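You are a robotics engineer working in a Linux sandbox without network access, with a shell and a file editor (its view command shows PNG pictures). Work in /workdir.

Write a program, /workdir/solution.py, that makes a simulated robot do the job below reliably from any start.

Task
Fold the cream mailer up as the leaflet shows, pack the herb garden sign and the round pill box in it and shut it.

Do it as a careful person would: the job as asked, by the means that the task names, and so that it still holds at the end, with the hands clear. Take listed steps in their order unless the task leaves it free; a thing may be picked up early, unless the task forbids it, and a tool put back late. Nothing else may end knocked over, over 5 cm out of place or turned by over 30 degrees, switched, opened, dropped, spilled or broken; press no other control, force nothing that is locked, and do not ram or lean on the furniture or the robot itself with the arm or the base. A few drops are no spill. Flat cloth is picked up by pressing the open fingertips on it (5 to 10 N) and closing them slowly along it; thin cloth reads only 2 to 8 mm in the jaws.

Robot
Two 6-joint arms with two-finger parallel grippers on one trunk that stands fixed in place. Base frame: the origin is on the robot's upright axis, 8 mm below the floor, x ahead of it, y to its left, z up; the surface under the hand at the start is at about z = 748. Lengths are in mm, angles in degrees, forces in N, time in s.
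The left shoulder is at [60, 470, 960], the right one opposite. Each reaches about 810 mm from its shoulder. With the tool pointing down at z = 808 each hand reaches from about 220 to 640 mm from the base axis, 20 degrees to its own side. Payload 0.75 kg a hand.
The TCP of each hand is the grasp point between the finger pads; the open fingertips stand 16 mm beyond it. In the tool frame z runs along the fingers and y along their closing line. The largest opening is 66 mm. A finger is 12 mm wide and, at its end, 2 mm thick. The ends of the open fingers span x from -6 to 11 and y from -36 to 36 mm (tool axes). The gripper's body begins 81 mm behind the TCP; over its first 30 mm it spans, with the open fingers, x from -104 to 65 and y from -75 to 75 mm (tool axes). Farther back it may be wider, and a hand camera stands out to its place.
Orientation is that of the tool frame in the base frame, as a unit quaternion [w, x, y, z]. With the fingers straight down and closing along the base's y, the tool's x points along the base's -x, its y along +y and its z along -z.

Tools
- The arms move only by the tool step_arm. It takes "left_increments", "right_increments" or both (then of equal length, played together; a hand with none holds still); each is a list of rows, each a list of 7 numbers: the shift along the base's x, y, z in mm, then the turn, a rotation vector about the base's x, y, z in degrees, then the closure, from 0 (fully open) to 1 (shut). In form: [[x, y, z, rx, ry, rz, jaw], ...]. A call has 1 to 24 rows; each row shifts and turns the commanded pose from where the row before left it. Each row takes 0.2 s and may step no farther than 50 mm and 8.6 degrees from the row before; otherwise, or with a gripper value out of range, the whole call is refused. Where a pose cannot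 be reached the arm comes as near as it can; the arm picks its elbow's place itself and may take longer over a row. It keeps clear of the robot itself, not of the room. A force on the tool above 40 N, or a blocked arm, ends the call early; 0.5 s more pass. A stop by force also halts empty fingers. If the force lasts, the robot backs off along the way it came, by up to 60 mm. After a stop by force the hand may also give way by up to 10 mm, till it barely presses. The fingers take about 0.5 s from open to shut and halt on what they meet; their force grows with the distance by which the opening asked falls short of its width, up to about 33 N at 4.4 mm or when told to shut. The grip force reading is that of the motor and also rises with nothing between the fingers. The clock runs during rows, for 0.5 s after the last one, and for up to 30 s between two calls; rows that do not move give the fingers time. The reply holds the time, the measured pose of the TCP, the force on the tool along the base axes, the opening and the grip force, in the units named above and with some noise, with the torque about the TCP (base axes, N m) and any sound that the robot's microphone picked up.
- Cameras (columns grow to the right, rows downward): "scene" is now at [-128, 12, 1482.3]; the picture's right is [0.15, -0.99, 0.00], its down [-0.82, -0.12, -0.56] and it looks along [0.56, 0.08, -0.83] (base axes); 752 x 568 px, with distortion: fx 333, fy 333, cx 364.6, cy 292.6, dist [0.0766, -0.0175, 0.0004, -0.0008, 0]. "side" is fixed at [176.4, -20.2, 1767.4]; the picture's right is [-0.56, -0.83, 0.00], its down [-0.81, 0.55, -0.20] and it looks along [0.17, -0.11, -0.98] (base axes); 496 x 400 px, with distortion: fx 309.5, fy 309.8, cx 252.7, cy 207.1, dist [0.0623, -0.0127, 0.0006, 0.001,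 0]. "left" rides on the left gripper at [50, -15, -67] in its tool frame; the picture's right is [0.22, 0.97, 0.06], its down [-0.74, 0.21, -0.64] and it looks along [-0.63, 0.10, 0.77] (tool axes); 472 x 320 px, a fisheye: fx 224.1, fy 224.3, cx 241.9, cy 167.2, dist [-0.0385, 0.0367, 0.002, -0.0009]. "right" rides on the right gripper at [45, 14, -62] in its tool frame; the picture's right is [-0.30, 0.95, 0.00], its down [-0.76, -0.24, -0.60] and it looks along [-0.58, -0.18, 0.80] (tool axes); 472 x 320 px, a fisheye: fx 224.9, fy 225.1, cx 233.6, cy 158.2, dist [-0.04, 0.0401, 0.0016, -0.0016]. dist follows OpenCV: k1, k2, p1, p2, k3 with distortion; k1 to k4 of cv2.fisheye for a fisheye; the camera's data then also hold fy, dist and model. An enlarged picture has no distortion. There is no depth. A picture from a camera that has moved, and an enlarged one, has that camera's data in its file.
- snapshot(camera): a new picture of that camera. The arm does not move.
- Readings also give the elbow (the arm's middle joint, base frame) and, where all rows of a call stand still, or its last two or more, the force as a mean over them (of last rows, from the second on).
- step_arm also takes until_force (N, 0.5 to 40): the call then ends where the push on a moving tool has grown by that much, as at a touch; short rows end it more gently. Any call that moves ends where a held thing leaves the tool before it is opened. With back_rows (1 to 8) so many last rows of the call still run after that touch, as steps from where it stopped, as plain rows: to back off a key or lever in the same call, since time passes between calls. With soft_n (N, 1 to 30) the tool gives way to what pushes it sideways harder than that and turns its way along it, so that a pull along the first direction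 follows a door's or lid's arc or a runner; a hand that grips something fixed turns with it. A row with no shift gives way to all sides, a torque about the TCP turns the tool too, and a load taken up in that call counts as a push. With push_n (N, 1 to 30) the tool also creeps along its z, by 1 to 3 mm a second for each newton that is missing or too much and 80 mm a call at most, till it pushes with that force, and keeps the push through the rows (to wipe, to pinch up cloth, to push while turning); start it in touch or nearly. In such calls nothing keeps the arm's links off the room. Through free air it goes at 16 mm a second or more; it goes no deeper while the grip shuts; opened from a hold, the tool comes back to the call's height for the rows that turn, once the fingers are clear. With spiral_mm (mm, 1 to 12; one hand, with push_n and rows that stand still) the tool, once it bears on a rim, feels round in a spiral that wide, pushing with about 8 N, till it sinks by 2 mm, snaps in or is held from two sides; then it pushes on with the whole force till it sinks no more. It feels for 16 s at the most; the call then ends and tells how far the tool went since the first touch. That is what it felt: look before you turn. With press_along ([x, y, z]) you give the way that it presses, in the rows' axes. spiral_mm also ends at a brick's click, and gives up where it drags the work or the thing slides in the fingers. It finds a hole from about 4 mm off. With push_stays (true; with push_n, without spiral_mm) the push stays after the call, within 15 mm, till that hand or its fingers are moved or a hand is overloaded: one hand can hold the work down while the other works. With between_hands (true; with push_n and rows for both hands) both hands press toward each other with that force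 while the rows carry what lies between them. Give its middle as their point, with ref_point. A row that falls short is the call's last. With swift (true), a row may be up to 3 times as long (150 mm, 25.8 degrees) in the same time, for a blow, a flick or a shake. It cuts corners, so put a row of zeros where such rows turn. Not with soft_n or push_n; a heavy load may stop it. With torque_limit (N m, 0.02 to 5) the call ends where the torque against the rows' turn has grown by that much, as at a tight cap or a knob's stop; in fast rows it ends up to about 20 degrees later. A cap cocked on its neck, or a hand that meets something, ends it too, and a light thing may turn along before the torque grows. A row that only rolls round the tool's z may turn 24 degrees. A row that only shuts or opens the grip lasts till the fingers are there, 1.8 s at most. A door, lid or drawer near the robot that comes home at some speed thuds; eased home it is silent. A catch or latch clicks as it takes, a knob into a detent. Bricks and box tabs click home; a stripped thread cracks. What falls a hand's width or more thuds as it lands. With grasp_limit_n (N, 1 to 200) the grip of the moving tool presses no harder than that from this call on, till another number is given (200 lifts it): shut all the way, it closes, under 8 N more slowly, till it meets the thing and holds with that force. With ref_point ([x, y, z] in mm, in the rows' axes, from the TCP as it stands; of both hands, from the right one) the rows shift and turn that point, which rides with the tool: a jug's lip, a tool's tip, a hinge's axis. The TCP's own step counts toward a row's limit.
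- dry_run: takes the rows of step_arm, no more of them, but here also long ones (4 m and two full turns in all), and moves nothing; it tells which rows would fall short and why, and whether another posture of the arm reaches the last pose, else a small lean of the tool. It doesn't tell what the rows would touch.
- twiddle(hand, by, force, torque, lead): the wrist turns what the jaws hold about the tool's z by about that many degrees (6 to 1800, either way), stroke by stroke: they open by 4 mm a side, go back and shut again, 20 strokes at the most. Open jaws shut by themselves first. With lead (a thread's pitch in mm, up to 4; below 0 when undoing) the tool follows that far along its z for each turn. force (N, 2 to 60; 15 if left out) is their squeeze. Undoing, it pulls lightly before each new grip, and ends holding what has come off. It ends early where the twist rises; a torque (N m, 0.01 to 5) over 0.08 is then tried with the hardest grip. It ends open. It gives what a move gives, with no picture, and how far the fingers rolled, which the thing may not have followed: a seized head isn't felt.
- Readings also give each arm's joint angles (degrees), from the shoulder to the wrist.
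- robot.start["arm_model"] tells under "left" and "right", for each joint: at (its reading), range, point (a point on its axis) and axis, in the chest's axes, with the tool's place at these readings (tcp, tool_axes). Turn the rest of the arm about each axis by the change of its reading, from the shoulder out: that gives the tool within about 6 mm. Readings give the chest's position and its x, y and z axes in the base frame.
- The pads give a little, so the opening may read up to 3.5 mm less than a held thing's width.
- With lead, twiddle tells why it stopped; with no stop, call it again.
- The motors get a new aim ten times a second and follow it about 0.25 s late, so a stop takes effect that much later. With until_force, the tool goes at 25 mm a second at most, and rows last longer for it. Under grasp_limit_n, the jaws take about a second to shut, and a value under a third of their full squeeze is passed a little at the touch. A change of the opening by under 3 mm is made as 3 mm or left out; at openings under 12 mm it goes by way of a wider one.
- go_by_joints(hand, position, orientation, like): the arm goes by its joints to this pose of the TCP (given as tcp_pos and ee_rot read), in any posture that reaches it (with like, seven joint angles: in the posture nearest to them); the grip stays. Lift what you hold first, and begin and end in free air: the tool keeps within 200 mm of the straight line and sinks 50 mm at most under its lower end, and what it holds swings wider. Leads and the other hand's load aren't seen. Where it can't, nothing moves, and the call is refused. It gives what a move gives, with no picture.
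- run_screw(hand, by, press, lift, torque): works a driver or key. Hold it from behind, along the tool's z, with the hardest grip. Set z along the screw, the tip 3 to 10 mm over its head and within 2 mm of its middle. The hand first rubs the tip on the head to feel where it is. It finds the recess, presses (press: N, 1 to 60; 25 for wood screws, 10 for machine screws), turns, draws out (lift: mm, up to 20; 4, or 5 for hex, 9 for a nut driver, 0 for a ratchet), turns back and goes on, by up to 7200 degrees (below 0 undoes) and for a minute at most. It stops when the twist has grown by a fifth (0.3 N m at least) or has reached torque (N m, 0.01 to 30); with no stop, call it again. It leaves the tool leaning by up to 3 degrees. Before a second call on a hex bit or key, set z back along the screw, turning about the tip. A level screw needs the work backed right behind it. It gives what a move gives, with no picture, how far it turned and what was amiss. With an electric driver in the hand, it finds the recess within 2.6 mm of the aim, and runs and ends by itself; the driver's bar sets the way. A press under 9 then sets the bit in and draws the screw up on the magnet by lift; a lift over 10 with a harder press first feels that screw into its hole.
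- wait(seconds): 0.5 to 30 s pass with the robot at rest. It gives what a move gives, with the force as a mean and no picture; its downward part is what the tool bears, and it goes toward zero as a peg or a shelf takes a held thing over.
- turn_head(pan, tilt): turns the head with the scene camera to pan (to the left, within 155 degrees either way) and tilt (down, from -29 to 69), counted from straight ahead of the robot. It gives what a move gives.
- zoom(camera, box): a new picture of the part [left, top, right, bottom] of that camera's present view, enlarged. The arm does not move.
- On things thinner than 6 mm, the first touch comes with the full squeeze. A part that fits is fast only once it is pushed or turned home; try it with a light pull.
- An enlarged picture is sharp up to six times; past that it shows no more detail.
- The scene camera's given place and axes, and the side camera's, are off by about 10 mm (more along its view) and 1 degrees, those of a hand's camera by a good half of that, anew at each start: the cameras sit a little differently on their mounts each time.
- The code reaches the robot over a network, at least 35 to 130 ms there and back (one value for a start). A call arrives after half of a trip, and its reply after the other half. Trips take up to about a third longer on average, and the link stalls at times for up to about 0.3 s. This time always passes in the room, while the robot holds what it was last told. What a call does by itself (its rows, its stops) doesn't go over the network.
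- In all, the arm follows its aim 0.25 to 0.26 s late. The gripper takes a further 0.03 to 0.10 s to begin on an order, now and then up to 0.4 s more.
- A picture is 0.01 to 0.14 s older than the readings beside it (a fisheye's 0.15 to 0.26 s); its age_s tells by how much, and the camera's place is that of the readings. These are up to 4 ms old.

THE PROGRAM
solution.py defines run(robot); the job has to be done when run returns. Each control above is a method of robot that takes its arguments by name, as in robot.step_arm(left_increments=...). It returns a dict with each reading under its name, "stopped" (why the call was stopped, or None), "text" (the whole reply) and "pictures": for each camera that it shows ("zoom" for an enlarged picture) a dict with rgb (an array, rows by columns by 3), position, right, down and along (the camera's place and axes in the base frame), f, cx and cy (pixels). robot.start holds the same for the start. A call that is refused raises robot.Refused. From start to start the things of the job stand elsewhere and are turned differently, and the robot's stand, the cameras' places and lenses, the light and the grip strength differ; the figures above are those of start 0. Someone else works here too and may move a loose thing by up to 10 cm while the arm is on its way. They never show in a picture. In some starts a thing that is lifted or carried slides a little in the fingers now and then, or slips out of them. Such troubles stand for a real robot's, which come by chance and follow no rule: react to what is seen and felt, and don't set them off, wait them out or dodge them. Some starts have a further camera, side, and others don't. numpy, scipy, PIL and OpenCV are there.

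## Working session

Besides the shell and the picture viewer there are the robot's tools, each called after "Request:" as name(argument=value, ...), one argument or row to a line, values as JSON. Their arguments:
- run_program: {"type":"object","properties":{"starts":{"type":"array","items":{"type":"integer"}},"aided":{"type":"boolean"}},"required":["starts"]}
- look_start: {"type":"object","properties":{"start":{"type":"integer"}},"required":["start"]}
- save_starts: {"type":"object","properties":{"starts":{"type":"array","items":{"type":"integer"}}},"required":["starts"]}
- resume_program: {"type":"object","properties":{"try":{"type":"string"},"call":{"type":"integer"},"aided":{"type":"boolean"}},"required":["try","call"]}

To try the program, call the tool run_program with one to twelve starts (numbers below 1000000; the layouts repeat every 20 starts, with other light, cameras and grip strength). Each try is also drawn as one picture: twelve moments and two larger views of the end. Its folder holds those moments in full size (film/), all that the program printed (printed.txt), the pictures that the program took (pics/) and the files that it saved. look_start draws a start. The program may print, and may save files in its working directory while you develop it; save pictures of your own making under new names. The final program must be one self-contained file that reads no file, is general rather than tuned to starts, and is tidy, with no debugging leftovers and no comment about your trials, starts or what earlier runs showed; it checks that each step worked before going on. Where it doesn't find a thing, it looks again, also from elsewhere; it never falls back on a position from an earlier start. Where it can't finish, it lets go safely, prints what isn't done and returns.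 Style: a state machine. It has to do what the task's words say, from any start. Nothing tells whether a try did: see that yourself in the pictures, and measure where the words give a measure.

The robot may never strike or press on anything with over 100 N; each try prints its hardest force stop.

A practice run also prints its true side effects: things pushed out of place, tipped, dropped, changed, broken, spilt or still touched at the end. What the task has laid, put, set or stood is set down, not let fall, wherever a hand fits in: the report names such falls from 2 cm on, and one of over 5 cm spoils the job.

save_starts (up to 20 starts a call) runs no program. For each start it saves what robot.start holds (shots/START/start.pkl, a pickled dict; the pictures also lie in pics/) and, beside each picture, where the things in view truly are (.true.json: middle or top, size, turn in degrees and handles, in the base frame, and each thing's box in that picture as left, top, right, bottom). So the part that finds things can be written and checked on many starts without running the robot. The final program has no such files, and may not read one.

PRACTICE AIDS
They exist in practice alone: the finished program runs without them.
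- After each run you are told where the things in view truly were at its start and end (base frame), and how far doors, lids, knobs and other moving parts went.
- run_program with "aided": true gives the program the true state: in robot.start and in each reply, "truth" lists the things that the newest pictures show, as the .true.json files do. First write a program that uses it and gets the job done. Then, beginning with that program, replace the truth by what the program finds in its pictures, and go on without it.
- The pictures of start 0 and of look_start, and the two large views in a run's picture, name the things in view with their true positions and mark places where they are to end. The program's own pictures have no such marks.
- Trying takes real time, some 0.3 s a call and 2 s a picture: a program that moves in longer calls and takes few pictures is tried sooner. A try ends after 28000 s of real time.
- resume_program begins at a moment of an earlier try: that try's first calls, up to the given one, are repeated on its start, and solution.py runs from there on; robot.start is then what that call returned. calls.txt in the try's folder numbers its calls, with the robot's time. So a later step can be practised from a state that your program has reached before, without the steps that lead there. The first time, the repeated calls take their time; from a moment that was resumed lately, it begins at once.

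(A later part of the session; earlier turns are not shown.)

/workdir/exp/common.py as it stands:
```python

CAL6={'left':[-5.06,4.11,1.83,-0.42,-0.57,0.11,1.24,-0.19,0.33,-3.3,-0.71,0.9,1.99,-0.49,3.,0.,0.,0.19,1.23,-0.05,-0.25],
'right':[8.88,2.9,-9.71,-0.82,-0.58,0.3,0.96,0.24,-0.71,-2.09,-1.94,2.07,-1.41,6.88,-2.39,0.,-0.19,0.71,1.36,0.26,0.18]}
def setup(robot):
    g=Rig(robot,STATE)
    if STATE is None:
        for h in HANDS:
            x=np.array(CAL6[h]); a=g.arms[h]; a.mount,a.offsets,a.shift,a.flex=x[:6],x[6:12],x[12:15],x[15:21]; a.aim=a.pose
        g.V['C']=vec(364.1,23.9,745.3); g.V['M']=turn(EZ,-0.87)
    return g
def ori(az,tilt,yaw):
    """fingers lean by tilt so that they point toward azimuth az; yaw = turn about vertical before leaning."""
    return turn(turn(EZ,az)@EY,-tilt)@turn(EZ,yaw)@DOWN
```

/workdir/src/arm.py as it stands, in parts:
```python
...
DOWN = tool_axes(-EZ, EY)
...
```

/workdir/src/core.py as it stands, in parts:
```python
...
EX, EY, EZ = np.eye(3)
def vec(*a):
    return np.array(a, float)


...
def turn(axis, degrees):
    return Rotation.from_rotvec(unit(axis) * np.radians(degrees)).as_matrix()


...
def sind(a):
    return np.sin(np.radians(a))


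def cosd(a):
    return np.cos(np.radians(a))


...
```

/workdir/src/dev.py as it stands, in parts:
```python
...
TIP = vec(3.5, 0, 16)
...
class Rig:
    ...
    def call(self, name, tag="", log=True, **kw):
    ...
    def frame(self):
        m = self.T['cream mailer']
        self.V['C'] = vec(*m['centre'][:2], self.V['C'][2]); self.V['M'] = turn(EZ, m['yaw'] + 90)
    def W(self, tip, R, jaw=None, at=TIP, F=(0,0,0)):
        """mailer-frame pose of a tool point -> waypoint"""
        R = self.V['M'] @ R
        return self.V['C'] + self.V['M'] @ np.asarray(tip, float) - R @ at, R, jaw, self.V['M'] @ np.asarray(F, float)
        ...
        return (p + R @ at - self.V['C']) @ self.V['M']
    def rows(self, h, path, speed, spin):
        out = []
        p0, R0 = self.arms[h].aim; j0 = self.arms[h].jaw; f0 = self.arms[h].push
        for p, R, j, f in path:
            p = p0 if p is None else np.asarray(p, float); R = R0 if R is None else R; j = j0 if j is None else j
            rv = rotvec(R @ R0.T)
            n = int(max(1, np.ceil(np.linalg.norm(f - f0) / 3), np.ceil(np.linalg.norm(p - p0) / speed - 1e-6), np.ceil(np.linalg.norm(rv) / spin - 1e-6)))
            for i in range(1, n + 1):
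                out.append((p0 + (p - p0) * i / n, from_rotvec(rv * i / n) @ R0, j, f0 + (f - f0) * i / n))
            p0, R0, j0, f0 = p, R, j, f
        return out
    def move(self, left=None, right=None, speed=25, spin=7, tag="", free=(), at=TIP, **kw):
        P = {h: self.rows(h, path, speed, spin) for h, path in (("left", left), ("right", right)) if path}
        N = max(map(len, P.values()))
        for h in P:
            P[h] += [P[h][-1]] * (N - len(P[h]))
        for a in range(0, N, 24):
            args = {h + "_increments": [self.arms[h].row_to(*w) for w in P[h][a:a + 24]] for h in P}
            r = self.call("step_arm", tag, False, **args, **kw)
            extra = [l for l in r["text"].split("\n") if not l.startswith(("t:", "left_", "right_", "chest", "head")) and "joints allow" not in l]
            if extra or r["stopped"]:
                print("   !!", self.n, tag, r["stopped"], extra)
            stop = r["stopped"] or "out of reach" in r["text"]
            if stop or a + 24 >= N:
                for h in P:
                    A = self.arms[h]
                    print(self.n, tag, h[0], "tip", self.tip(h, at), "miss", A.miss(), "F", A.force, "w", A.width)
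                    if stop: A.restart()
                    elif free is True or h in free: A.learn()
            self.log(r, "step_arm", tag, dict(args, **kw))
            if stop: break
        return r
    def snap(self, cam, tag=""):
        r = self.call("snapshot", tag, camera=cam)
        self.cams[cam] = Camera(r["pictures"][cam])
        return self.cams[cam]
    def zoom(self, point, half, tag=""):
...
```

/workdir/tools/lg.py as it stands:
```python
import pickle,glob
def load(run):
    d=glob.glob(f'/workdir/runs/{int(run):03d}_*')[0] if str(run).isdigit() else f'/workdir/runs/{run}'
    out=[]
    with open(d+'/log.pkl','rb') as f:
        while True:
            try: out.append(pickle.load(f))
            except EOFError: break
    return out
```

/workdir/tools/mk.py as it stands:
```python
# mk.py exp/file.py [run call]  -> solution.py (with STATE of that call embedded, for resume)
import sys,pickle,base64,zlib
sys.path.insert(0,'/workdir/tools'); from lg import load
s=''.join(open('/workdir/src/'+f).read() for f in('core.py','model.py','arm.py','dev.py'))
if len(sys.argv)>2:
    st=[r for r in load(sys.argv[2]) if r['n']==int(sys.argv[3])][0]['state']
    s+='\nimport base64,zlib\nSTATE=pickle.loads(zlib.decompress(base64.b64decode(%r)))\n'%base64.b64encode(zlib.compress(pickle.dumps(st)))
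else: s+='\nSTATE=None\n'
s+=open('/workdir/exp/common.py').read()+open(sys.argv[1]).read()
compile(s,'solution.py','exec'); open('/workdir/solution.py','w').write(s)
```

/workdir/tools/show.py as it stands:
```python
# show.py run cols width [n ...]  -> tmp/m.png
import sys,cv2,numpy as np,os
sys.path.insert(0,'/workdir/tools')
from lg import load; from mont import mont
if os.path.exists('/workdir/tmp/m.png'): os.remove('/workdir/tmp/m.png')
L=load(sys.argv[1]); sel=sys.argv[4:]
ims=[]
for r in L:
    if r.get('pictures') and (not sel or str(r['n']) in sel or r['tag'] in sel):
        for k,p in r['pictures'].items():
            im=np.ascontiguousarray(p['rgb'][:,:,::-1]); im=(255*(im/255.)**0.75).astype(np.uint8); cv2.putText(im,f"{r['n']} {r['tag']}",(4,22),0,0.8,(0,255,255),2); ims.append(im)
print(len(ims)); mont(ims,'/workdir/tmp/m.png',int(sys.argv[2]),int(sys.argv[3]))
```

```bash
cd /workdir && cat runs/011*/out.txt; python3 tools/show.py 11 4 420
```

```text
10 press l tip [61.  69.   6.4] miss [ 2.8 -1.1  1.  -0.5 -0.2  0.3] F [ 0.1  3.5 21.1] w 0.0
10 press r tip [-123.9  -55.    13.8] miss [ 1.2 -0.2 -1.2 -0.   0.   0.3] F [-0.9 -4.3  1.7] w 65.5
11 down r tip [-123.2  -54.4    1. ] miss [-0.2  0.7 -0.1 -0.1  0.2 -0.1] F [-2.2 -4.2  1.4] w 65.5
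12 push r tip [-110.   -57.2    0.3] miss [ 5.  -2.4 -0.7 -0.1  0.6  0.4] F [-9.2 -5.1  4.3] w 66.0
   == 13  M [396.0, 26.0, 747.0] -91.0 0  
14 lift r tip [-86.9 -63.   14.3] miss [ 26.6 -10.    3.1   0.9   0.6   2.2] F [ 0.2  0.3 -1.8] w 65.5
   == 15  M [400.0, 25.0, 747.0] -88.0 0  front=1
16 lift r tip [-86.3 -62.6  22.9] miss [24.4 -9.4  1.6  1.1  0.6  2. ] F [ 0.1  0.  -3. ] w 65.5
   == 17  M [400.0, 25.0, 747.0] -88.0 0  front=1
18 lift r tip [-80.7 -64.7  37.2] miss [ 19.4 -11.2  -2.7   0.8   0.9   1.9] F [-0.4 -0.3 -1.7] w 65.5
   == 19  M [400.0, 25.0, 747.0] -88.0 0  front=1
20 away r tip [-130.   -53.5   40. ] miss [-0.1  1.7  0.1  0.3  0.2 -0.3] F [ 2.5  4.  -1.6] w 65.5
   == 21  M [400.0, 25.0, 747.0] -88.0 0  front=1
22 away r tip [-132.2  -54.5   88.9] miss [-2.2  0.7 -1.1  0.   0.2 -0.1] F [ 0.1 -0.3 -1.1] w 65.5
23 go l tip [-4.1 68.7  5.6] miss [ 3.7 -1.4  1.  -0.6 -0.   0.3] F [ 0.5  3.3 16.1] w 0.0
23 go r tip [ -79.3 -145.    89.8] miss [ 0.6  0.1 -0.3  0.2  0.1 -0.3] F [ 2.4  3.9 -1.1] w 65.5
24 go r tip [ -80.2 -146.5   13.7] miss [-0.3 -1.5 -1.3  0.1  0.3 -0.2] F [0.4 1.6 1.3] w 65.5
25 down r tip [ -79.9 -142.5    2.1] miss [ 0.1 -0.3  1.   0.3  0.1 -0. ] F [-2.  -2.2  1.3] w 65.5
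26 push r tip [ -79.4 -141.1    0.4] miss [ 0.9 -6.7 -1.1  1.1  0.5  0.7] F [ -5.8 -14.9   7.7] w 66.0
   == 27  M [400.0, 25.0, 747.0] -88.0 0  
28 lift r tip [ -86.3 -136.6    6.2] miss [-6.1 -3.2 -7.3  1.4  1.1  0.2] F [-3.8 -8.9 -3.2] w 66.0
   == 29  M [398.0, 26.0, 747.0] -90.0 0  Rfear=7
30 lift r tip [ -83.8 -122.4   25.4] miss [-3.9  5.2 -0.1 -0.2  0.  -0.5] F [-0.8 -0.9 -1.1] w 65.5
   == 31  M [398.0, 26.0, 747.0] -90.0 0  Rfear=2
32 lift r tip [ -83.4 -113.4   36.3] miss [-3.3  3.2 -2.3 -0.   0.4 -0.2] F [-0.5 -0.8 -2.5] w 65.5
   == 33  M [398.0, 26.0, 747.0] -90.0 0  Rfear=2
34 away r tip [ -78.  -137.9   20.6] miss [ 2.2  2.   0.6 -0.1  0.3  0.1] F [ 2.9  3.  -1.9] w 65.5
   == 35  M [398.0, 26.0, 747.0] -90.0 0  Rfear=2
10
```

View /workdir/tmp/m.png

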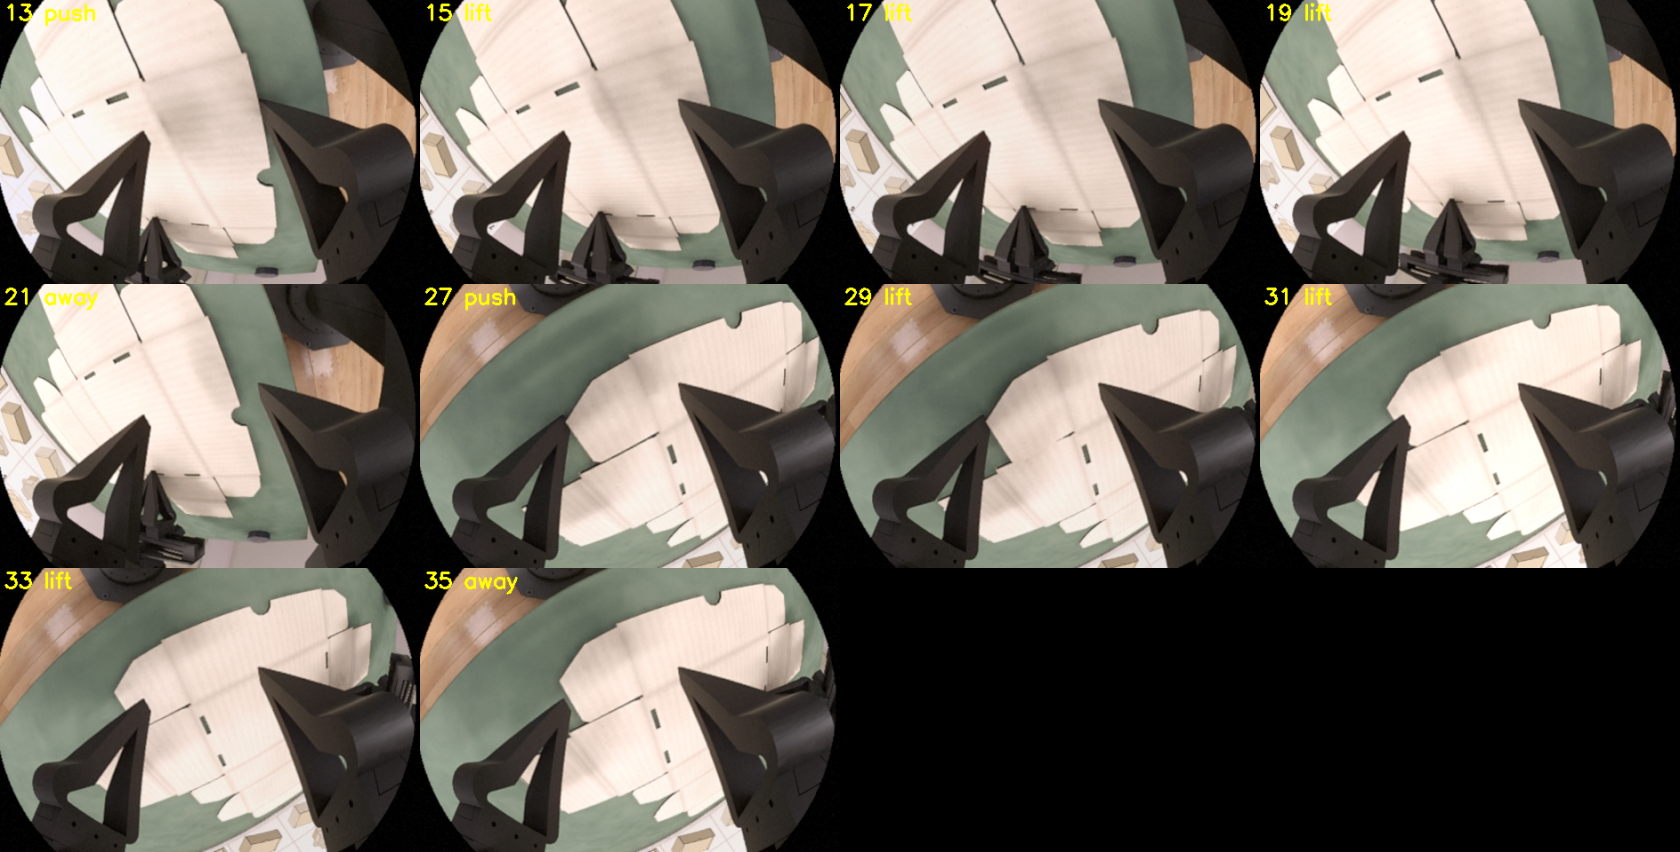

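```bash
cd /workdir && cat > exp/e9.py <<'E'

def run(robot):
    g=setup(robot); W=g.W
    RL=ori(-90,35,-90)
    lo=TIP+vec(0,-33,0); RR=ori(90,15,0)
    g.move(right=[(g.arms['right'].aim[0]+[0,0,70],None,0,np.zeros(3))])
    g.move(left=[W([25,70,5],RL,1,F=(0,-2,-18))],right=[W([0,-225,90],RR,0,lo)],tag='go',at=lo)
    g.move(right=[W([0,-225,15],RR,0,lo)],tag='go',at=lo,free=True)
    arc=lambda a,r=125.5:vec(0,-88.2-r*cosd(a),1+r*sind(a))
    for top in (15,30,45):
        g.zoom([0,-150,10],100,'before'); g.frame()
        g.move(right=[W([0,-225,15],RR,0,lo)],tag='go',at=lo)
        g.move(right=[W([0,-222,1],RR,0,lo)],tag='down',speed=5,at=lo)
        g.move(right=[W([0,-214,1],RR,0,lo),W([0,-214,1],RR,0,lo,F=(0,4,0))],tag='push',speed=3,at=lo)
        g.move(right=[W(arc(a),RR,0,lo,F=(0,3*cosd(a)+.7*sind(a),.7*cosd(a)-3*sind(a))) for a in range(5,top+1,5)],tag='lift',speed=12,at=lo)
        g.snap('right','lift'); g.zoom([0,-150,30],100,'lift')
        g.move(right=[W(arc(top,150),RR,0,lo),W([0,-240,30],RR,0,lo)],tag='away',at=lo,speed=12)
    g.zoom([0,-150,10],100,'end')
E
python3 tools/mk.py exp/e9.py 10 9
```

```text
(no output)
```

Request:
resume_program(
  try="010_start6",
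  call=9,
  aided=true,
)

```text
start 6: the program ran to its end; ended at 47 s after 28 calls; force stops 0; side effects: om is still touched; picture: runs/012_start6/film.png
truly, at the start (base frame, mm): cream mailer middle [364.0, 24.0, 747.0], turned -91.0 degrees; herb garden sign middle [541.0, -395.0, 753.0], turned -17.0 degrees; cream mailer inside top [368.0, 24.0, 748.0], turned -91.0 degrees; round pill box middle [308.0, 338.0, 753.0], turned 50.0 degrees; cream mailer left wall top middle [366.0, 177.0, 747.0], turned to 0.0 degrees (shut 90.0, open 0.0); cream mailer left outer wall middle [366.0, 143.0, 747.0], turned to -0.0 degrees (shut 90.0, open 0.0); cream mailer left inner wall middle [367.0, 210.0, 747.0], turned to 0.0 degrees (shut 90.0, open 0.0); cream mailer left back ear middle [449.0, 131.0, 747.0], turned to 0.0 degrees (shut 90.0, open 0.0); cream mailer left front ear middle [283.0, 134.0, 747.0], turned to -0.0 degrees (shut 90.0, open 0.0); cream mailer left lid wing middle [533.0, 121.0, 747.0], turned to 0.0 degrees (shut 90.0, open 0.0); cream mailer back wall middle [449.0, 23.0, 747.0], turned to -0.0 degrees (shut 90.0, open 0.0); cream mailer front wall middle [280.0, 25.0, 747.0], turned to 0.0 degrees (shut 90.0, open 0.0); cream mailer lid middle [532.0, 21.0, 747.0], turned to -0.0 degrees (shut 90.0, open 0.0); cream mailer right front ear middle [279.0, -84.0, 747.0], turned to -0.0 degrees (shut 90.0, open 0.0); cream mailer right outer wall middle [362.0, -95.0, 747.0], turned to -0.0 degrees (shut 90.0, open 0.0); cream mailer right wall top middle [362.0, -129.0, 747.0], turned to 0.0 degrees (shut 90.0, open 0.0)
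truly, at the end (base frame, mm): cream mailer middle [394.0, 27.0, 747.0], turned -92.0 degrees; herb garden sign middle [541.0, -395.0, 753.0], turned -17.0 degrees; cream mailer inside top [398.0, 27.0, 748.0], turned -92.0 degrees; round pill box middle [308.0, 338.0, 753.0], turned 50.0 degrees; cream mailer left outer wall middle [398.0, 146.0, 747.0], turned to 0.0 degrees (shut 90.0, open 0.0); cream mailer right inner wall middle [386.0, -159.0, 747.0], turned to 0.3 degrees (shut 90.0, open 0.0); cream mailer left back ear middle [481.0, 132.0, 747.0], turned to 0.0 degrees (shut 90.0, open 0.0); cream mailer right wall top middle [388.0, -126.0, 747.0], turned to 0.1 degrees (shut 90.0, open 0.0); cream mailer left wall top middle [400.0, 180.0, 747.0], turned to -0.0 degrees (shut 90.0, open 0.0); cream mailer back wall middle [478.0, 24.0, 747.0], turned to 0.0 degrees (shut 90.0, open 0.0); cream mailer right outer wall middle [389.0, -92.0, 747.0], turned to 0.1 degrees (shut 90.0, open 0.0); cream mailer left inner wall middle [401.0, 213.0, 747.0], turned to -0.0 degrees (shut 90.0, open 0.0); cream mailer left front ear middle [315.0, 139.0, 747.0], turned to 0.0 degrees (shut 90.0, open 0.0); cream mailer front wall middle [310.0, 30.0, 747.0], turned to 0.1 degrees (shut 90.0, open 0.0); cream mailer right back ear middle [473.0, -85.0, 747.0], turned to 0.0 degrees (shut 90.0, open 0.0); cream mailer left lid wing middle [565.0, 120.0, 747.0], turned to 0.0 degrees (shut 90.0, open 0.0)
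truly, parts that move: cream mailer left wall top turns from 90 (shut) to 0 (open) degrees: 0 at the start, 0 to 0 on the way, -0 at the end; cream mailer left outer wall turns from 90 (shut) to 0 (open) degrees: -0 at the start, -0 to -0 on the way, 0 at the end; cream mailer left inner wall turns from 90 (shut) to 0 (open) degrees: 0 at the start, 0 to 0 on the way, -0 at the end; cream mailer left back ear turns from 90 (shut) to 0 (open) degrees: 0 at the start, 0 to 0 on the way, 0 at the end; cream mailer left front ear turns from 90 (shut) to 0 (open) degrees: -0 at the start, -0 to -0 on the way, 0 at the end; cream mailer left lid wing turns from 90 (shut) to 0 (open) degrees: 0 at the start, 0 to 0 on the way, 0 at the end; cream mailer back wall turns from 90 (shut) to 0 (open) degrees: -0 at the start, -0 to -0 on the way, 0 at the end; cream mailer front wall turns from 90 (shut) to 0 (open) degrees: 0 at the start, 0 to 0.1 on the way, 0.1 at the end
```

```bash
cd /workdir && cat runs/012*/out.txt; python3 tools/show.py 12 5 330
```

```text
10  r tip [-94.2 -43.5  95.4] miss [-1.2  1.6 -2.6 -0.1  0.2 -0. ] F [ 0.1 -0.7 -1.1] w 65.5
11 go l tip [-5.1 68.9  5.8] miss [ 2.7 -1.1  1.1 -0.5 -0.2  0.3] F [ 0.3  1.4 17.2] w 0.0
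11 go r tip [   1.6 -225.8   89.2] miss [ 1.7 -0.7 -1.   0.4  0.2  0.1] F [ 2.8  1.8 -0.9] w 65.5
12 go r tip [   1.2 -226.3   13.7] miss [ 1.1 -1.3 -1.3  0.   0.3 -0.2] F [1.2 0.6 0.7] w 65.5
   == 13 before M [394.0, 26.0, 747.0] -92.0 0  
14 go r tip [   1.1 -226.5   12.4] miss [ 1.2 -1.5 -2.6  0.   0.2  0.1] F [0.9 1.3 0.4] w 65.5
15 down r tip [   1.4 -222.9    2. ] miss [ 1.4 -0.8  0.9  0.3 -0.1  0.1] F [-2.7 -2.3  1.6] w 65.5
16 push r tip [  -0.7 -211.9    1.4] miss [-0.3  2.1  0.3  0.2  0.2  0.4] F [-3.1 -6.8  3.2] w 66.0
17 lift r tip [  -1.9 -207.9   32.3] miss [-1.5  1.7 -1.4  0.3  0.4  0.3] F [-1.7 -3.  -2.2] w 66.0
   == 19 lift M [394.0, 26.0, 747.0] -92.0 0  
20 away r tip [   0.2 -239.7   30.5] miss [ 0.4  0.2  0.6 -0.1  0.2  0.2] F [0.  1.2 1. ] w 65.5
   == 21 before M [394.0, 26.0, 747.0] -92.0 0  
22 go r tip [  -2.2 -224.4   15.7] miss [-1.8  0.8  0.5  0.2  0.3  0.5] F [-2.9 -1.8  1. ] w 65.5
23 down r tip [   0.9 -222.5    2.2] miss [ 1.  -0.5  1.2  0.1 -0.2  0.3] F [-1.9 -1.5  1.5] w 65.5
24 push r tip [  -0.3 -212.1    1.1] miss [-0.1  2.  -0.   0.3  0.   0.2] F [-2.3 -6.7  2.8] w 66.0
25 lift r tip [  -2.6 -191.7   63. ] miss [-2.5  5.3 -0.9  0.2  0.2 -0.1] F [-0.4  0.3 -1.5] w 65.5
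   == 27 lift M [394.0, 27.0, 747.0] -92.0 0  
28 away r tip [   1.1 -239.6   29.7] miss [ 1.3  0.3 -0.3 -0.1  0.   0.3] F [0.5 0.9 0.7] w 65.5
   == 29 before M [394.0, 27.0, 747.0] -92.0 0  
30 go r tip [  -0.8 -224.6   15.1] miss [-0.4  0.4  0.   0.2  0.   0.6] F [-3.1 -1.3  1. ] w 65.5
31 down r tip [   0.6 -222.6    1. ] miss [ 0.9 -0.6 -0.1  0.2  0.2  0.5] F [-3.7 -3.6  5. ] w 65.7
32 push r tip [  -0.5 -212.8    1.5] miss [-0.3  1.3  0.4  0.3  0.   0.2] F [-3.6 -6.6  2.2] w 66.0
33 lift r tip [  -2.8 -172.5   88.8] miss [-2.7  4.6 -0.9  0.   0.4 -0.3] F [-1.8 -1.8 -0.9] w 65.5
   == 35 lift M [394.0, 27.0, 747.0] -92.0 0  
36 away r tip [   0.1 -240.6   31.8] miss [ 0.3 -0.5  1.7  0.2  0.1  0.3] F [0.5 1.1 2.2] w 65.5
   == 37 end M [394.0, 27.0, 747.0] -92.0 0  
10
```

View /workdir/tmp/m.png

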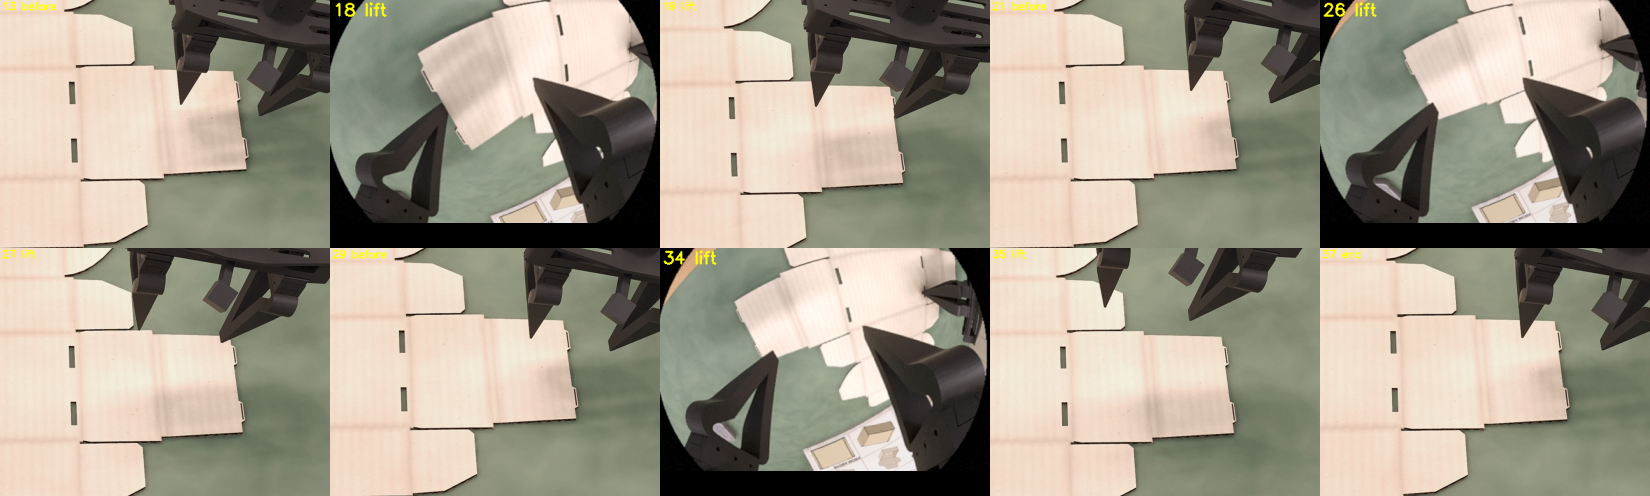

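```bash
cd /workdir && cat runs/008*/out.txt | grep -v "^. go"; python3 tools/show.py 8 3 560 push lift
```

```text
3 press l tip [-2.3 19.   5.4] miss [-2.3 -1.   0.4  0.2 -0.1  0.1] F [-2.1  2.4 23.4] w 0.0
   == 4 before M [364.0, 24.0, 747.0] -91.0 0  
5 down r tip [   0.5 -221.4    0.7] miss [ 0.3  0.6 -0.3 -0.2  0.1 -0.3] F [-4.6 -4.1  4.3] w 66.0
6 push r tip [   1.5 -213.4    0.7] miss [ 1.6  0.7 -0.5  0.4  0.3 -0.1] F [-1.5 -7.2  5.1] w 66.0
   == 7 push M [365.0, 24.0, 747.0] -91.0 0  
8 lift r tip [   0.3 -211.9   19. ] miss [ 0.3 -0.9 -3.1  0.1  0.3 -0.2] F [-0.2 -3.8 -2. ] w 66.0
   == 9 lift M [365.0, 24.0, 747.0] -91.0 0  Rinner=4 Router=5 Rtop=4
10 away r tip [  -0.  -238.5   19.4] miss [-0.1  1.5 -2.6  0.   0.2 -0.3] F [ 3.4  3.1 -1.9] w 66.0
   == 11 before M [365.0, 24.0, 747.0] -91.0 0  Rinner=1 Rtop=0
12 down r tip [   0.3 -220.9    0.7] miss [ 0.4  1.1 -0.4  0.2  0.2  0. ] F [-3.2 -3.1  5.5] w 66.0
13 push r tip [   0.7 -213.2    0.8] miss [ 0.9  0.8 -0.3  0.1  0.1  0.3] F [-2.5 -9.7  6.8] w 66.0
   == 14 push M [365.0, 23.0, 747.0] -91.0 0  Rinner=1 Rtop=0
15 lift r tip [  -0.5 -211.2   19. ] miss [-0.4 -0.  -3.2  0.3  0.4 -0.1] F [-1.2 -6.8 -0.8] w 66.0
   == 16 lift M [365.0, 23.0, 747.0] -91.0 0  Rinner=7 Router=3 Rtop=7
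17 away r tip [   0.8 -238.5   19.2] miss [ 0.8  1.5 -2.8 -0.1  0.3 -0.3] F [ 2.6  0.7 -2.3] w 66.0
   == 18 before M [365.0, 23.0, 747.0] -91.0 0  Rinner=1
19 down r tip [   0.2 -221.8    1.1] miss [0.2 0.2 0.1 0.  0.2 0. ] F [-3.4 -3.1  6. ] w 66.0
20 push r tip [   1.2 -212.5    1. ] miss [ 1.1  1.6 -0.   0.1 -0.1 -0.2] F [-3.8 -8.4  4.9] w 66.0
   == 21 push M [365.0, 24.0, 747.0] -91.0 0  
22 lift r tip [   0.2 -210.8   18.4] miss [ 0.2  0.3 -3.6  0.1  0.5 -0.3] F [-1.7 -5.7 -2.5] w 66.0
   == 23 lift M [365.0, 24.0, 747.0] -91.0 0  Rinner=5 Router=4 Rtop=5
24 away r tip [   0.3 -238.6   19.1] miss [ 0.3  1.4 -2.9 -0.   0.2 -0.3] F [ 2.   1.8 -1.8] w 66.0
   == 25 away M [365.0, 24.0, 747.0] -91.0 0  Rinner=0
6
```

View /workdir/tmp/m.png

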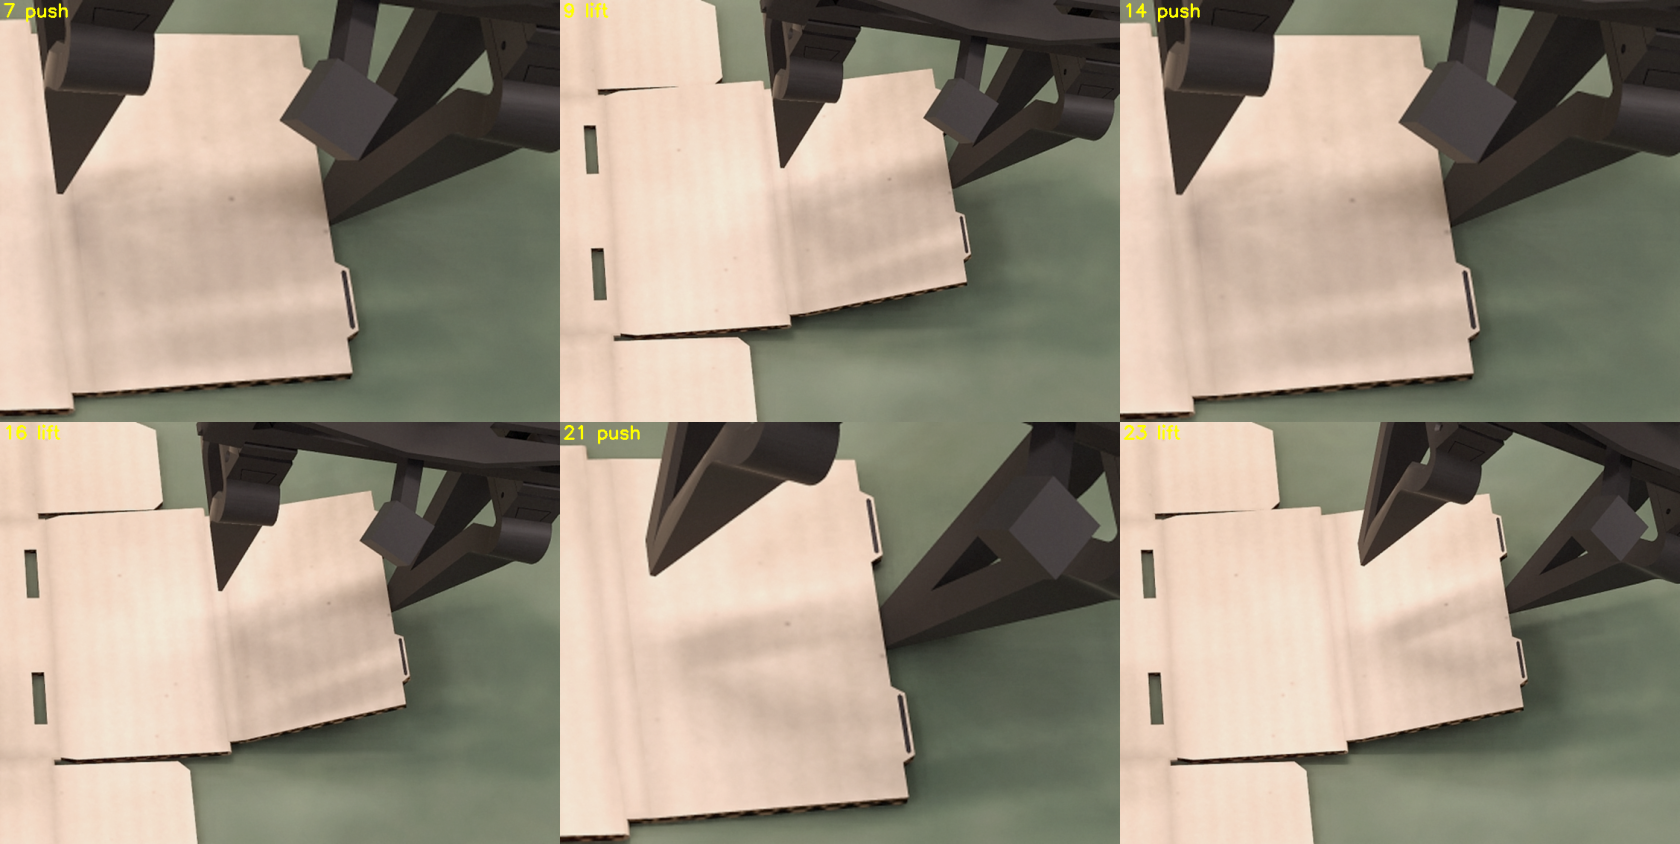

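```bash
cd /workdir && cat > exp/e10.py <<'E'

def run(robot):
    g=setup(robot); W=g.W
    RL=ori(-90,35,-90)
    def flick(hinge,out,r,RR,lo,P,angs,tag):
        hinge=vec(*hinge,1); out=vec(*out,0)
        arc=lambda a,r=r:hinge+r*(out*cosd(a)+EZ*sind(a))
        g.move(left=[W([25,70,5],RL,1,F=out*P*0.5-EZ*18)],right=[W(arc(0,r+10)+EZ*70,RR,0,lo)],tag='go',at=lo)
        g.move(right=[W(arc(0,r+10)+EZ*14,RR,0,lo)],tag='go',at=lo,free=True)
        g.move(right=[W(arc(0,r+8),RR,0,lo),W(arc(0),RR,0,lo),W(arc(0),RR,0,lo,F=-out*P)],tag='push',speed=4,at=lo)
        g.move(right=[W(arc(a),RR,0,lo,F=-P*(out*cosd(a)+EZ*sind(a))+a/30*(EZ*cosd(a)-out*sind(a))) for a in angs],tag='lift',speed=50,df=50,at=lo)
        g.zoom(arc(0,r/2),70,tag+' lift')
        g.move(right=[W(arc(angs[-1],r+25),RR,0,lo)],tag='go',at=lo,speed=12)
        g.zoom(arc(0,r/2),70,tag+' free'); g.frame()
    flick((-54,-45),(-1,0),61,turn(EY,-14)@turn(EZ,90)@DOWN,TIP+vec(0,33,0),6,(25,50),'front')
    flick((-80,-85),(0,-1),49,ori(90,15,0),TIP+vec(0,-33,0),4,(25,55),'ear')
    flick((0,-88.2),(0,-1),125.5,ori(90,15,0),TIP+vec(0,-33,0),4,(15,30),'side')
E
sed -i 's/def rows(self, h, path, speed, spin):/def rows(self, h, path, speed, spin, df=3):/; s/np.linalg.norm(f - f0) \/ 3)/np.linalg.norm(f - f0) \/ df)/; s/free=(), at=TIP, \*\*kw/free=(), at=TIP, df=3, **kw/; s/self.rows(h, path, speed, spin) for/self.rows(h, path, speed, spin, df) for/' src/dev.py
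python3 tools/mk.py exp/e10.py 10 9
```

```text
(no output)
```

Request:
resume_program(
  try="010_start6",
  call=9,
  aided=true,
)

```text
start 6: the program ran to its end; ended at 41 s after 21 calls; force stops 0; side effects: om is still touched; picture: runs/013_start6/film.png
truly, at the start (base frame, mm): cream mailer middle [364.0, 24.0, 747.0], turned -91.0 degrees; herb garden sign middle [541.0, -395.0, 753.0], turned -17.0 degrees; cream mailer inside top [368.0, 24.0, 748.0], turned -91.0 degrees; round pill box middle [308.0, 338.0, 753.0], turned 50.0 degrees; cream mailer left wall top middle [366.0, 177.0, 747.0], turned to 0.0 degrees (shut 90.0, open 0.0); cream mailer left outer wall middle [366.0, 143.0, 747.0], turned to -0.0 degrees (shut 90.0, open 0.0); cream mailer left inner wall middle [367.0, 210.0, 747.0], turned to 0.0 degrees (shut 90.0, open 0.0); cream mailer left back ear middle [449.0, 131.0, 747.0], turned to 0.0 degrees (shut 90.0, open 0.0); cream mailer left front ear middle [283.0, 134.0, 747.0], turned to -0.0 degrees (shut 90.0, open 0.0); cream mailer left lid wing middle [533.0, 121.0, 747.0], turned to 0.0 degrees (shut 90.0, open 0.0); cream mailer back wall middle [449.0, 23.0, 747.0], turned to -0.0 degrees (shut 90.0, open 0.0); cream mailer front wall middle [280.0, 25.0, 747.0], turned to 0.0 degrees (shut 90.0, open 0.0); cream mailer lid middle [532.0, 21.0, 747.0], turned to -0.0 degrees (shut 90.0, open 0.0); cream mailer right front ear middle [279.0, -84.0, 747.0], turned to -0.0 degrees (shut 90.0, open 0.0); cream mailer right outer wall middle [362.0, -95.0, 747.0], turned to -0.0 degrees (shut 90.0, open 0.0); cream mailer right wall top middle [362.0, -129.0, 747.0], turned to 0.0 degrees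 (shut 90.0, open 0.0)
truly, at the end (base frame, mm): cream mailer middle [393.0, 29.0, 747.0], turned -90.0 degrees; herb garden sign middle [541.0, -395.0, 753.0], turned -17.0 degrees; cream mailer inside top [397.0, 29.0, 748.0], turned -90.0 degrees; round pill box middle [308.0, 338.0, 753.0], turned 50.0 degrees; cream mailer left outer wall middle [393.0, 148.0, 747.0], turned to 0.0 degrees (shut 90.0, open 0.0); cream mailer left back ear middle [476.0, 138.0, 747.0], turned to 0.0 degrees (shut 90.0, open 0.0); cream mailer left wall top middle [392.0, 182.0, 747.0], turned to -0.0 degrees (shut 90.0, open 0.0); cream mailer back wall middle [478.0, 29.0, 747.0], turned to 0.0 degrees (shut 90.0, open 0.0); cream mailer right inner wall middle [394.0, -157.0, 747.0], turned to -0.1 degrees (shut 90.0, open 0.0); cream mailer right wall top middle [394.0, -124.0, 747.0], turned to -0.2 degrees (shut 90.0, open 0.0); cream mailer left inner wall middle [392.0, 215.0, 747.0], turned to -0.0 degrees (shut 90.0, open 0.0); cream mailer left front ear middle [309.0, 137.0, 747.0], turned to 0.0 degrees (shut 90.0, open 0.0); cream mailer right outer wall middle [394.0, -90.0, 747.0], turned to 0.2 degrees (shut 90.0, open 0.0); cream mailer front wall middle [309.0, 28.0, 747.0], turned to 0.1 degrees (shut 90.0, open 0.0); cream mailer left lid wing middle [560.0, 129.0, 747.0], turned to 0.0 degrees (shut 90.0, open 0.0); cream mailer right back ear middle [477.0, -79.0, 747.0], turned to 0.0 degrees (shut 90.0, open 0.0)
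truly, parts that move: cream mailer left wall top turns from 90 (shut) to 0 (open) degrees: 0 at the start, 0 to 0 on the way, -0 at the end; cream mailer left outer wall turns from 90 (shut) to 0 (open) degrees: -0 at the start, -0 to -0 on the way, 0 at the end; cream mailer left inner wall turns from 90 (shut) to 0 (open) degrees: 0 at the start, 0 to 0 on the way, -0 at the end; cream mailer left back ear turns from 90 (shut) to 0 (open) degrees: 0 at the start, 0 to 0 on the way, 0 at the end; cream mailer left front ear turns from 90 (shut) to 0 (open) degrees: -0 at the start, -0 to -0 on the way, 0 at the end; cream mailer left lid wing turns from 90 (shut) to 0 (open) degrees: 0 at the start, 0 to 0 on the way, 0 at the end; cream mailer back wall turns from 90 (shut) to 0 (open) degrees: -0 at the start, -0 to -0 on the way, 0 at the end; cream mailer front wall turns from 90 (shut) to 0 (open) degrees: 0 at the start, 0 to 0.9 on the way, 0.1 at the end
```

```bash
cd /workdir && grep -v " go " runs/013*/out.txt; python3 tools/show.py 13 6 280
```

```text
12 push r tip [-112.7  -46.4    0.3] miss [ 2.3 -1.6 -0.7 -0.1  0.3  0.3] F [-9.6 -6.3  4.2] w 66.0
13 lift r tip [-73.6 -55.1  44.2] miss [ 19.1 -11.5  -3.4   0.5   1.1   1.9] F [ 0.8 -0.9 -2.4] w 65.5
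   == 14 front lift M [399.0, 25.0, 747.0] -88.0 0  front=1
   == 16 front free M [399.0, 25.0, 747.0] -88.0 0  front=1
19 push r tip [ -82.4 -132.1    0.8] miss [-2.4  1.9 -0.3  0.1  0.1  0.1] F [-2.6 -6.6  1.6] w 66.0
20 lift r tip [ -86.  -107.2   39.5] miss [-6.4  5.7 -1.5 -0.1  0.3 -0.4] F [-1.2  0.1 -1.3] w 65.5
   == 21 ear lift M [396.0, 27.0, 747.0] -89.0 0  Rfear=7
   == 23 ear free M [396.0, 27.0, 747.0] -89.0 0  Rfear=7
26 push r tip [  -0.7 -211.5    1.4] miss [-0.7  2.1  0.4 -0.1  0.1  0.1] F [-2.6 -6.2  3.5] w 66.0
27 lift r tip [  -7.6 -187.9   61. ] miss [-8.   8.7 -2.6 -0.3  0.4 -0.8] F [-0.8  0.  -2.3] w 65.5
   == 28 side lift M [393.0, 29.0, 747.0] -90.0 0  Rfear=7
   == 30 side free M [393.0, 29.0, 747.0] -90.0 0  
6
```

View /workdir/tmp/m.png

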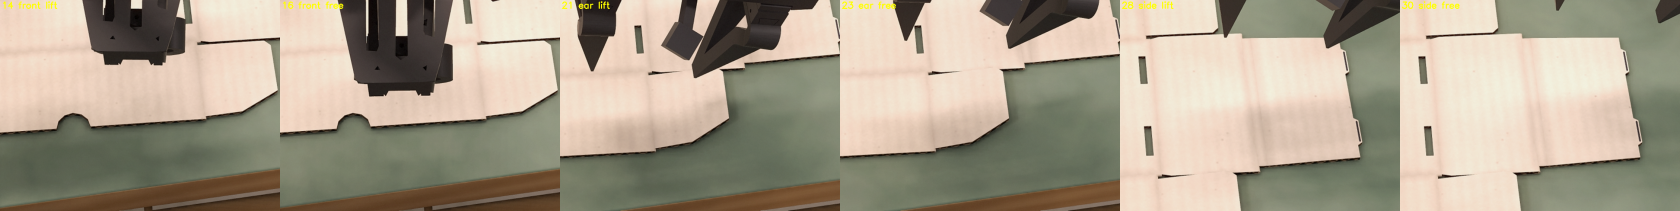

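```bash
cd /workdir && cat > exp/e11.py <<'E'

def run(robot):
    g=setup(robot); W=g.W; g.frame()
    RR=ori(90,30,0); lo=TIP+vec(0,-33,0)
    arc=lambda a,r:vec(-80,-85-r*cosd(a),1+r*sind(a))
    g.move(right=[W([-80,-148,20],RR,0,lo),W([-80,-145,1],RR,0,lo)],tag='go',at=lo,speed=10)
    a0=0
    for a in (20,30,45,60,90,120,150):
        path=[W(arc(a0,58),RR,0,lo),W(arc(a0,44),RR,0,lo)]+[W(arc(b,max(34,44-b/6)),RR,0,lo) for b in range(a0+10,a,10)]+[W(arc(a,max(34,44-a/6)),RR,0,lo)]
        g.move(right=path,tag='fold',at=lo,speed=7)
        g.zoom(arc(0,20),70,'fold%d'%a)
        g.move(right=path[::-1],tag='go',at=lo,speed=14)
        g.zoom(arc(0,20),70,'free')
        a0=max(0,int(g.T['right front ear']['now'])-25)
        if a in (60,150):
            g.call('wait',seconds=20); g.zoom(arc(0,20),70,'later')
E
python3 tools/mk.py exp/e11.py 13 23
```

```text
(no output)
```

Request:
resume_program(
  try="013_start6",
  call=23,
  aided=true,
)

```text
start 6: the program ran to its end; ended at 117 s after 33 calls; force stops 0; side effects: om is still touched; picture: runs/014_start6/film.png
truly, at the start (base frame, mm): cream mailer middle [364.0, 24.0, 747.0], turned -91.0 degrees; herb garden sign middle [541.0, -395.0, 753.0], turned -17.0 degrees; cream mailer inside top [368.0, 24.0, 748.0], turned -91.0 degrees; round pill box middle [308.0, 338.0, 753.0], turned 50.0 degrees; cream mailer left wall top middle [366.0, 177.0, 747.0], turned to 0.0 degrees (shut 90.0, open 0.0); cream mailer left outer wall middle [366.0, 143.0, 747.0], turned to -0.0 degrees (shut 90.0, open 0.0); cream mailer left inner wall middle [367.0, 210.0, 747.0], turned to 0.0 degrees (shut 90.0, open 0.0); cream mailer left back ear middle [449.0, 131.0, 747.0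], turned to 0.0 degrees (shut 90.0, open 0.0); cream mailer left front ear middle [283.0, 134.0, 747.0], turned to -0.0 degrees (shut 90.0, open 0.0); cream mailer left lid wing middle [533.0, 121.0, 747.0], turned to 0.0 degrees (shut 90.0, open 0.0); cream mailer back wall middle [449.0, 23.0, 747.0], turned to -0.0 degrees (shut 90.0, open 0.0); cream mailer front wall middle [280.0, 25.0, 747.0], turned to 0.0 degrees (shut 90.0, open 0.0); cream mailer lid middle [532.0, 21.0, 747.0], turned to -0.0 degrees (shut 90.0, open 0.0); cream mailer right front ear middle [279.0, -84.0, 747.0], turned to -0.0 degrees (shut 90.0, open 0.0); cream mailer right outer wall middle [362.0, -95.0, 747.0], turned to -0.0 degrees (shut 90.0, open 0.0); cream mailer right wall top middle [362.0, -129.0, 747.0], turned to 0.0 degrees (shut 90.0, open 0.0)
truly, at the end (base frame, mm): cream mailer middle [394.0, 27.0, 747.0], turned -90.0 degrees; herb garden sign middle [541.0, -395.0, 753.0], turned -17.0 degrees; cream mailer inside top [398.0, 27.0, 748.0], turned -90.0 degrees; round pill box middle [308.0, 338.0, 753.0], turned 50.0 degrees; cream mailer right front ear middle [311.0, -62.0, 770.0], turned to 78.8 degrees (shut 90.0, open 0.0); cream mailer left outer wall middle [395.0, 146.0, 747.0], turned to 0.0 degrees (shut 90.0, open 0.0); cream mailer left back ear middle [478.0, 136.0, 747.0], turned to 0.0 degrees (shut 90.0, open 0.0); cream mailer left wall top middle [395.0, 180.0, 747.0], turned to -0.0 degrees (shut 90.0, open 0.0); cream mailer right outer wall middle [394.0, -92.0, 747.0], turned to -0.0 degrees (shut 90.0, open 0.0); cream mailer back wall middle [479.0, 27.0, 747.0], turned to 0.0 degrees (shut 90.0, open 0.0); cream mailer right wall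 top middle [393.0, -125.0, 747.0], turned to 0.0 degrees (shut 90.0, open 0.0); cream mailer left inner wall middle [395.0, 214.0, 747.0], turned to -0.0 degrees (shut 90.0, open 0.0); cream mailer left front ear middle [311.0, 137.0, 747.0], turned to 0.0 degrees (shut 90.0, open 0.0); cream mailer right inner wall middle [393.0, -159.0, 747.0], turned to -0.0 degrees (shut 90.0, open 0.0); cream mailer front wall middle [310.0, 28.0, 747.0], turned to -0.0 degrees (shut 90.0, open 0.0); cream mailer left lid wing middle [562.0, 126.0, 747.0], turned to 0.0 degrees (shut 90.0, open 0.0)
truly, parts that move: cream mailer left wall top turns from 90 (shut) to 0 (open) degrees: 0 at the start, 0 to 0 on the way, -0 at the end; cream mailer left outer wall turns from 90 (shut) to 0 (open) degrees: -0 at the start, -0 to -0 on the way, 0 at the end; cream mailer left inner wall turns from 90 (shut) to 0 (open) degrees: 0 at the start, 0 to 0 on the way, -0 at the end; cream mailer left back ear turns from 90 (shut) to 0 (open) degrees: 0 at the start, 0 to 0 on the way, 0 at the end; cream mailer left front ear turns from 90 (shut) to 0 (open) degrees: -0 at the start, -0 to -0 on the way, 0 at the end; cream mailer left lid wing turns from 90 (shut) to 0 (open) degrees: 0 at the start, 0 to 0 on the way, 0 at the end; cream mailer back wall turns from 90 (shut) to 0 (open) degrees: -0 at the start, -0 to -0 on the way, 0 at the end; cream mailer front wall turns from 90 (shut) to 0 (open) degrees: 0 at the start, 0 to 0.9 on the way, -0 at the end
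```

```bash
cd /workdir && grep -v " go " runs/014*/out.txt; python3 tools/show.py 14 6 280; tail -3 runs/013*/calls.txt
```

```text
25 fold r tip [ -78.7 -127.6    9.1] miss [ 1.8 -4.2 -5.9  0.4  0.1  0.7] F [-1.2 -3.6 -2.1] w 66.0
   == 26 fold20 M [395.0, 27.0, 747.0] -90.0 0  Rfear=19
   == 28 free M [395.0, 27.0, 747.0] -90.0 0  Rfear=9
29 fold r tip [ -79.2 -123.9   15.3] miss [ 1.2 -4.9 -5.4  0.4  0.3  0.5] F [-1.3 -2.8 -2.4] w 66.0
   == 30 fold30 M [395.0, 27.0, 747.0] -90.0 0  Rfear=28
   == 32 free M [395.0, 27.0, 747.0] -90.0 0  Rfear=11
33 fold r tip [ -79.7 -114.5   22.2] miss [ 0.7 -3.5 -4.7  0.4 -0.1  0.7] F [-1.  -2.3 -2.6] w 65.8
   == 34 fold45 M [394.0, 28.0, 747.0] -90.0 0  Rfear=42
   == 36 free M [394.0, 28.0, 747.0] -90.0 0  Rfear=18
37 fold r tip [ -79.2 -104.3   28.2] miss [ 1.1 -2.3 -2.3  0.  -0.   0.5] F [-2.6 -3.8  0.5] w 65.8
   == 38 fold60 M [394.0, 28.0, 747.0] -90.0 0  Rfear=56
   == 40 free M [394.0, 28.0, 747.0] -90.0 0  Rfear=26
   == 42 later M [394.0, 28.0, 747.0] -90.0 0  Rfear=26
43 fold r tip [-79.  -87.8  33.3] miss [ 1.3 -2.7 -1.7  0.1  0.1  0.3] F [-2.9 -3.9  0.7] w 65.7
   == 44 fold90 M [394.0, 28.0, 747.0] -90.0 0  Rfear=85
   == 46 free M [394.0, 28.0, 747.0] -90.0 0  Rfear=41
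47 fold r tip [-79.3 -70.9  28. ] miss [ 1.  -2.8 -2.6  0.2  0.3  0.4] F [-2.3 -4.5  0.8] w 65.7
   == 48 fold120 M [394.0, 27.0, 747.0] -90.0 0  Rfear=116
   == 50 free M [394.0, 27.0, 747.0] -90.0 0  Rfear=59
51 fold r tip [-78.4 -57.3  16.1] miss [ 1.7 -1.7 -1.9  0.  -0.2  0.1] F [-2.4 -3.9  2. ] w 65.5
   == 52 fold150 M [394.0, 27.0, 747.0] -90.0 0  Rfear=152
   == 54 free M [394.0, 27.0, 747.0] -90.0 0  Rfear=79
   == 56 later M [394.0, 27.0, 747.0] -90.0 0  Rfear=79
16
28 39.6 s zoom
29 40.8 s step_arm
30 40.9 s zoom
```

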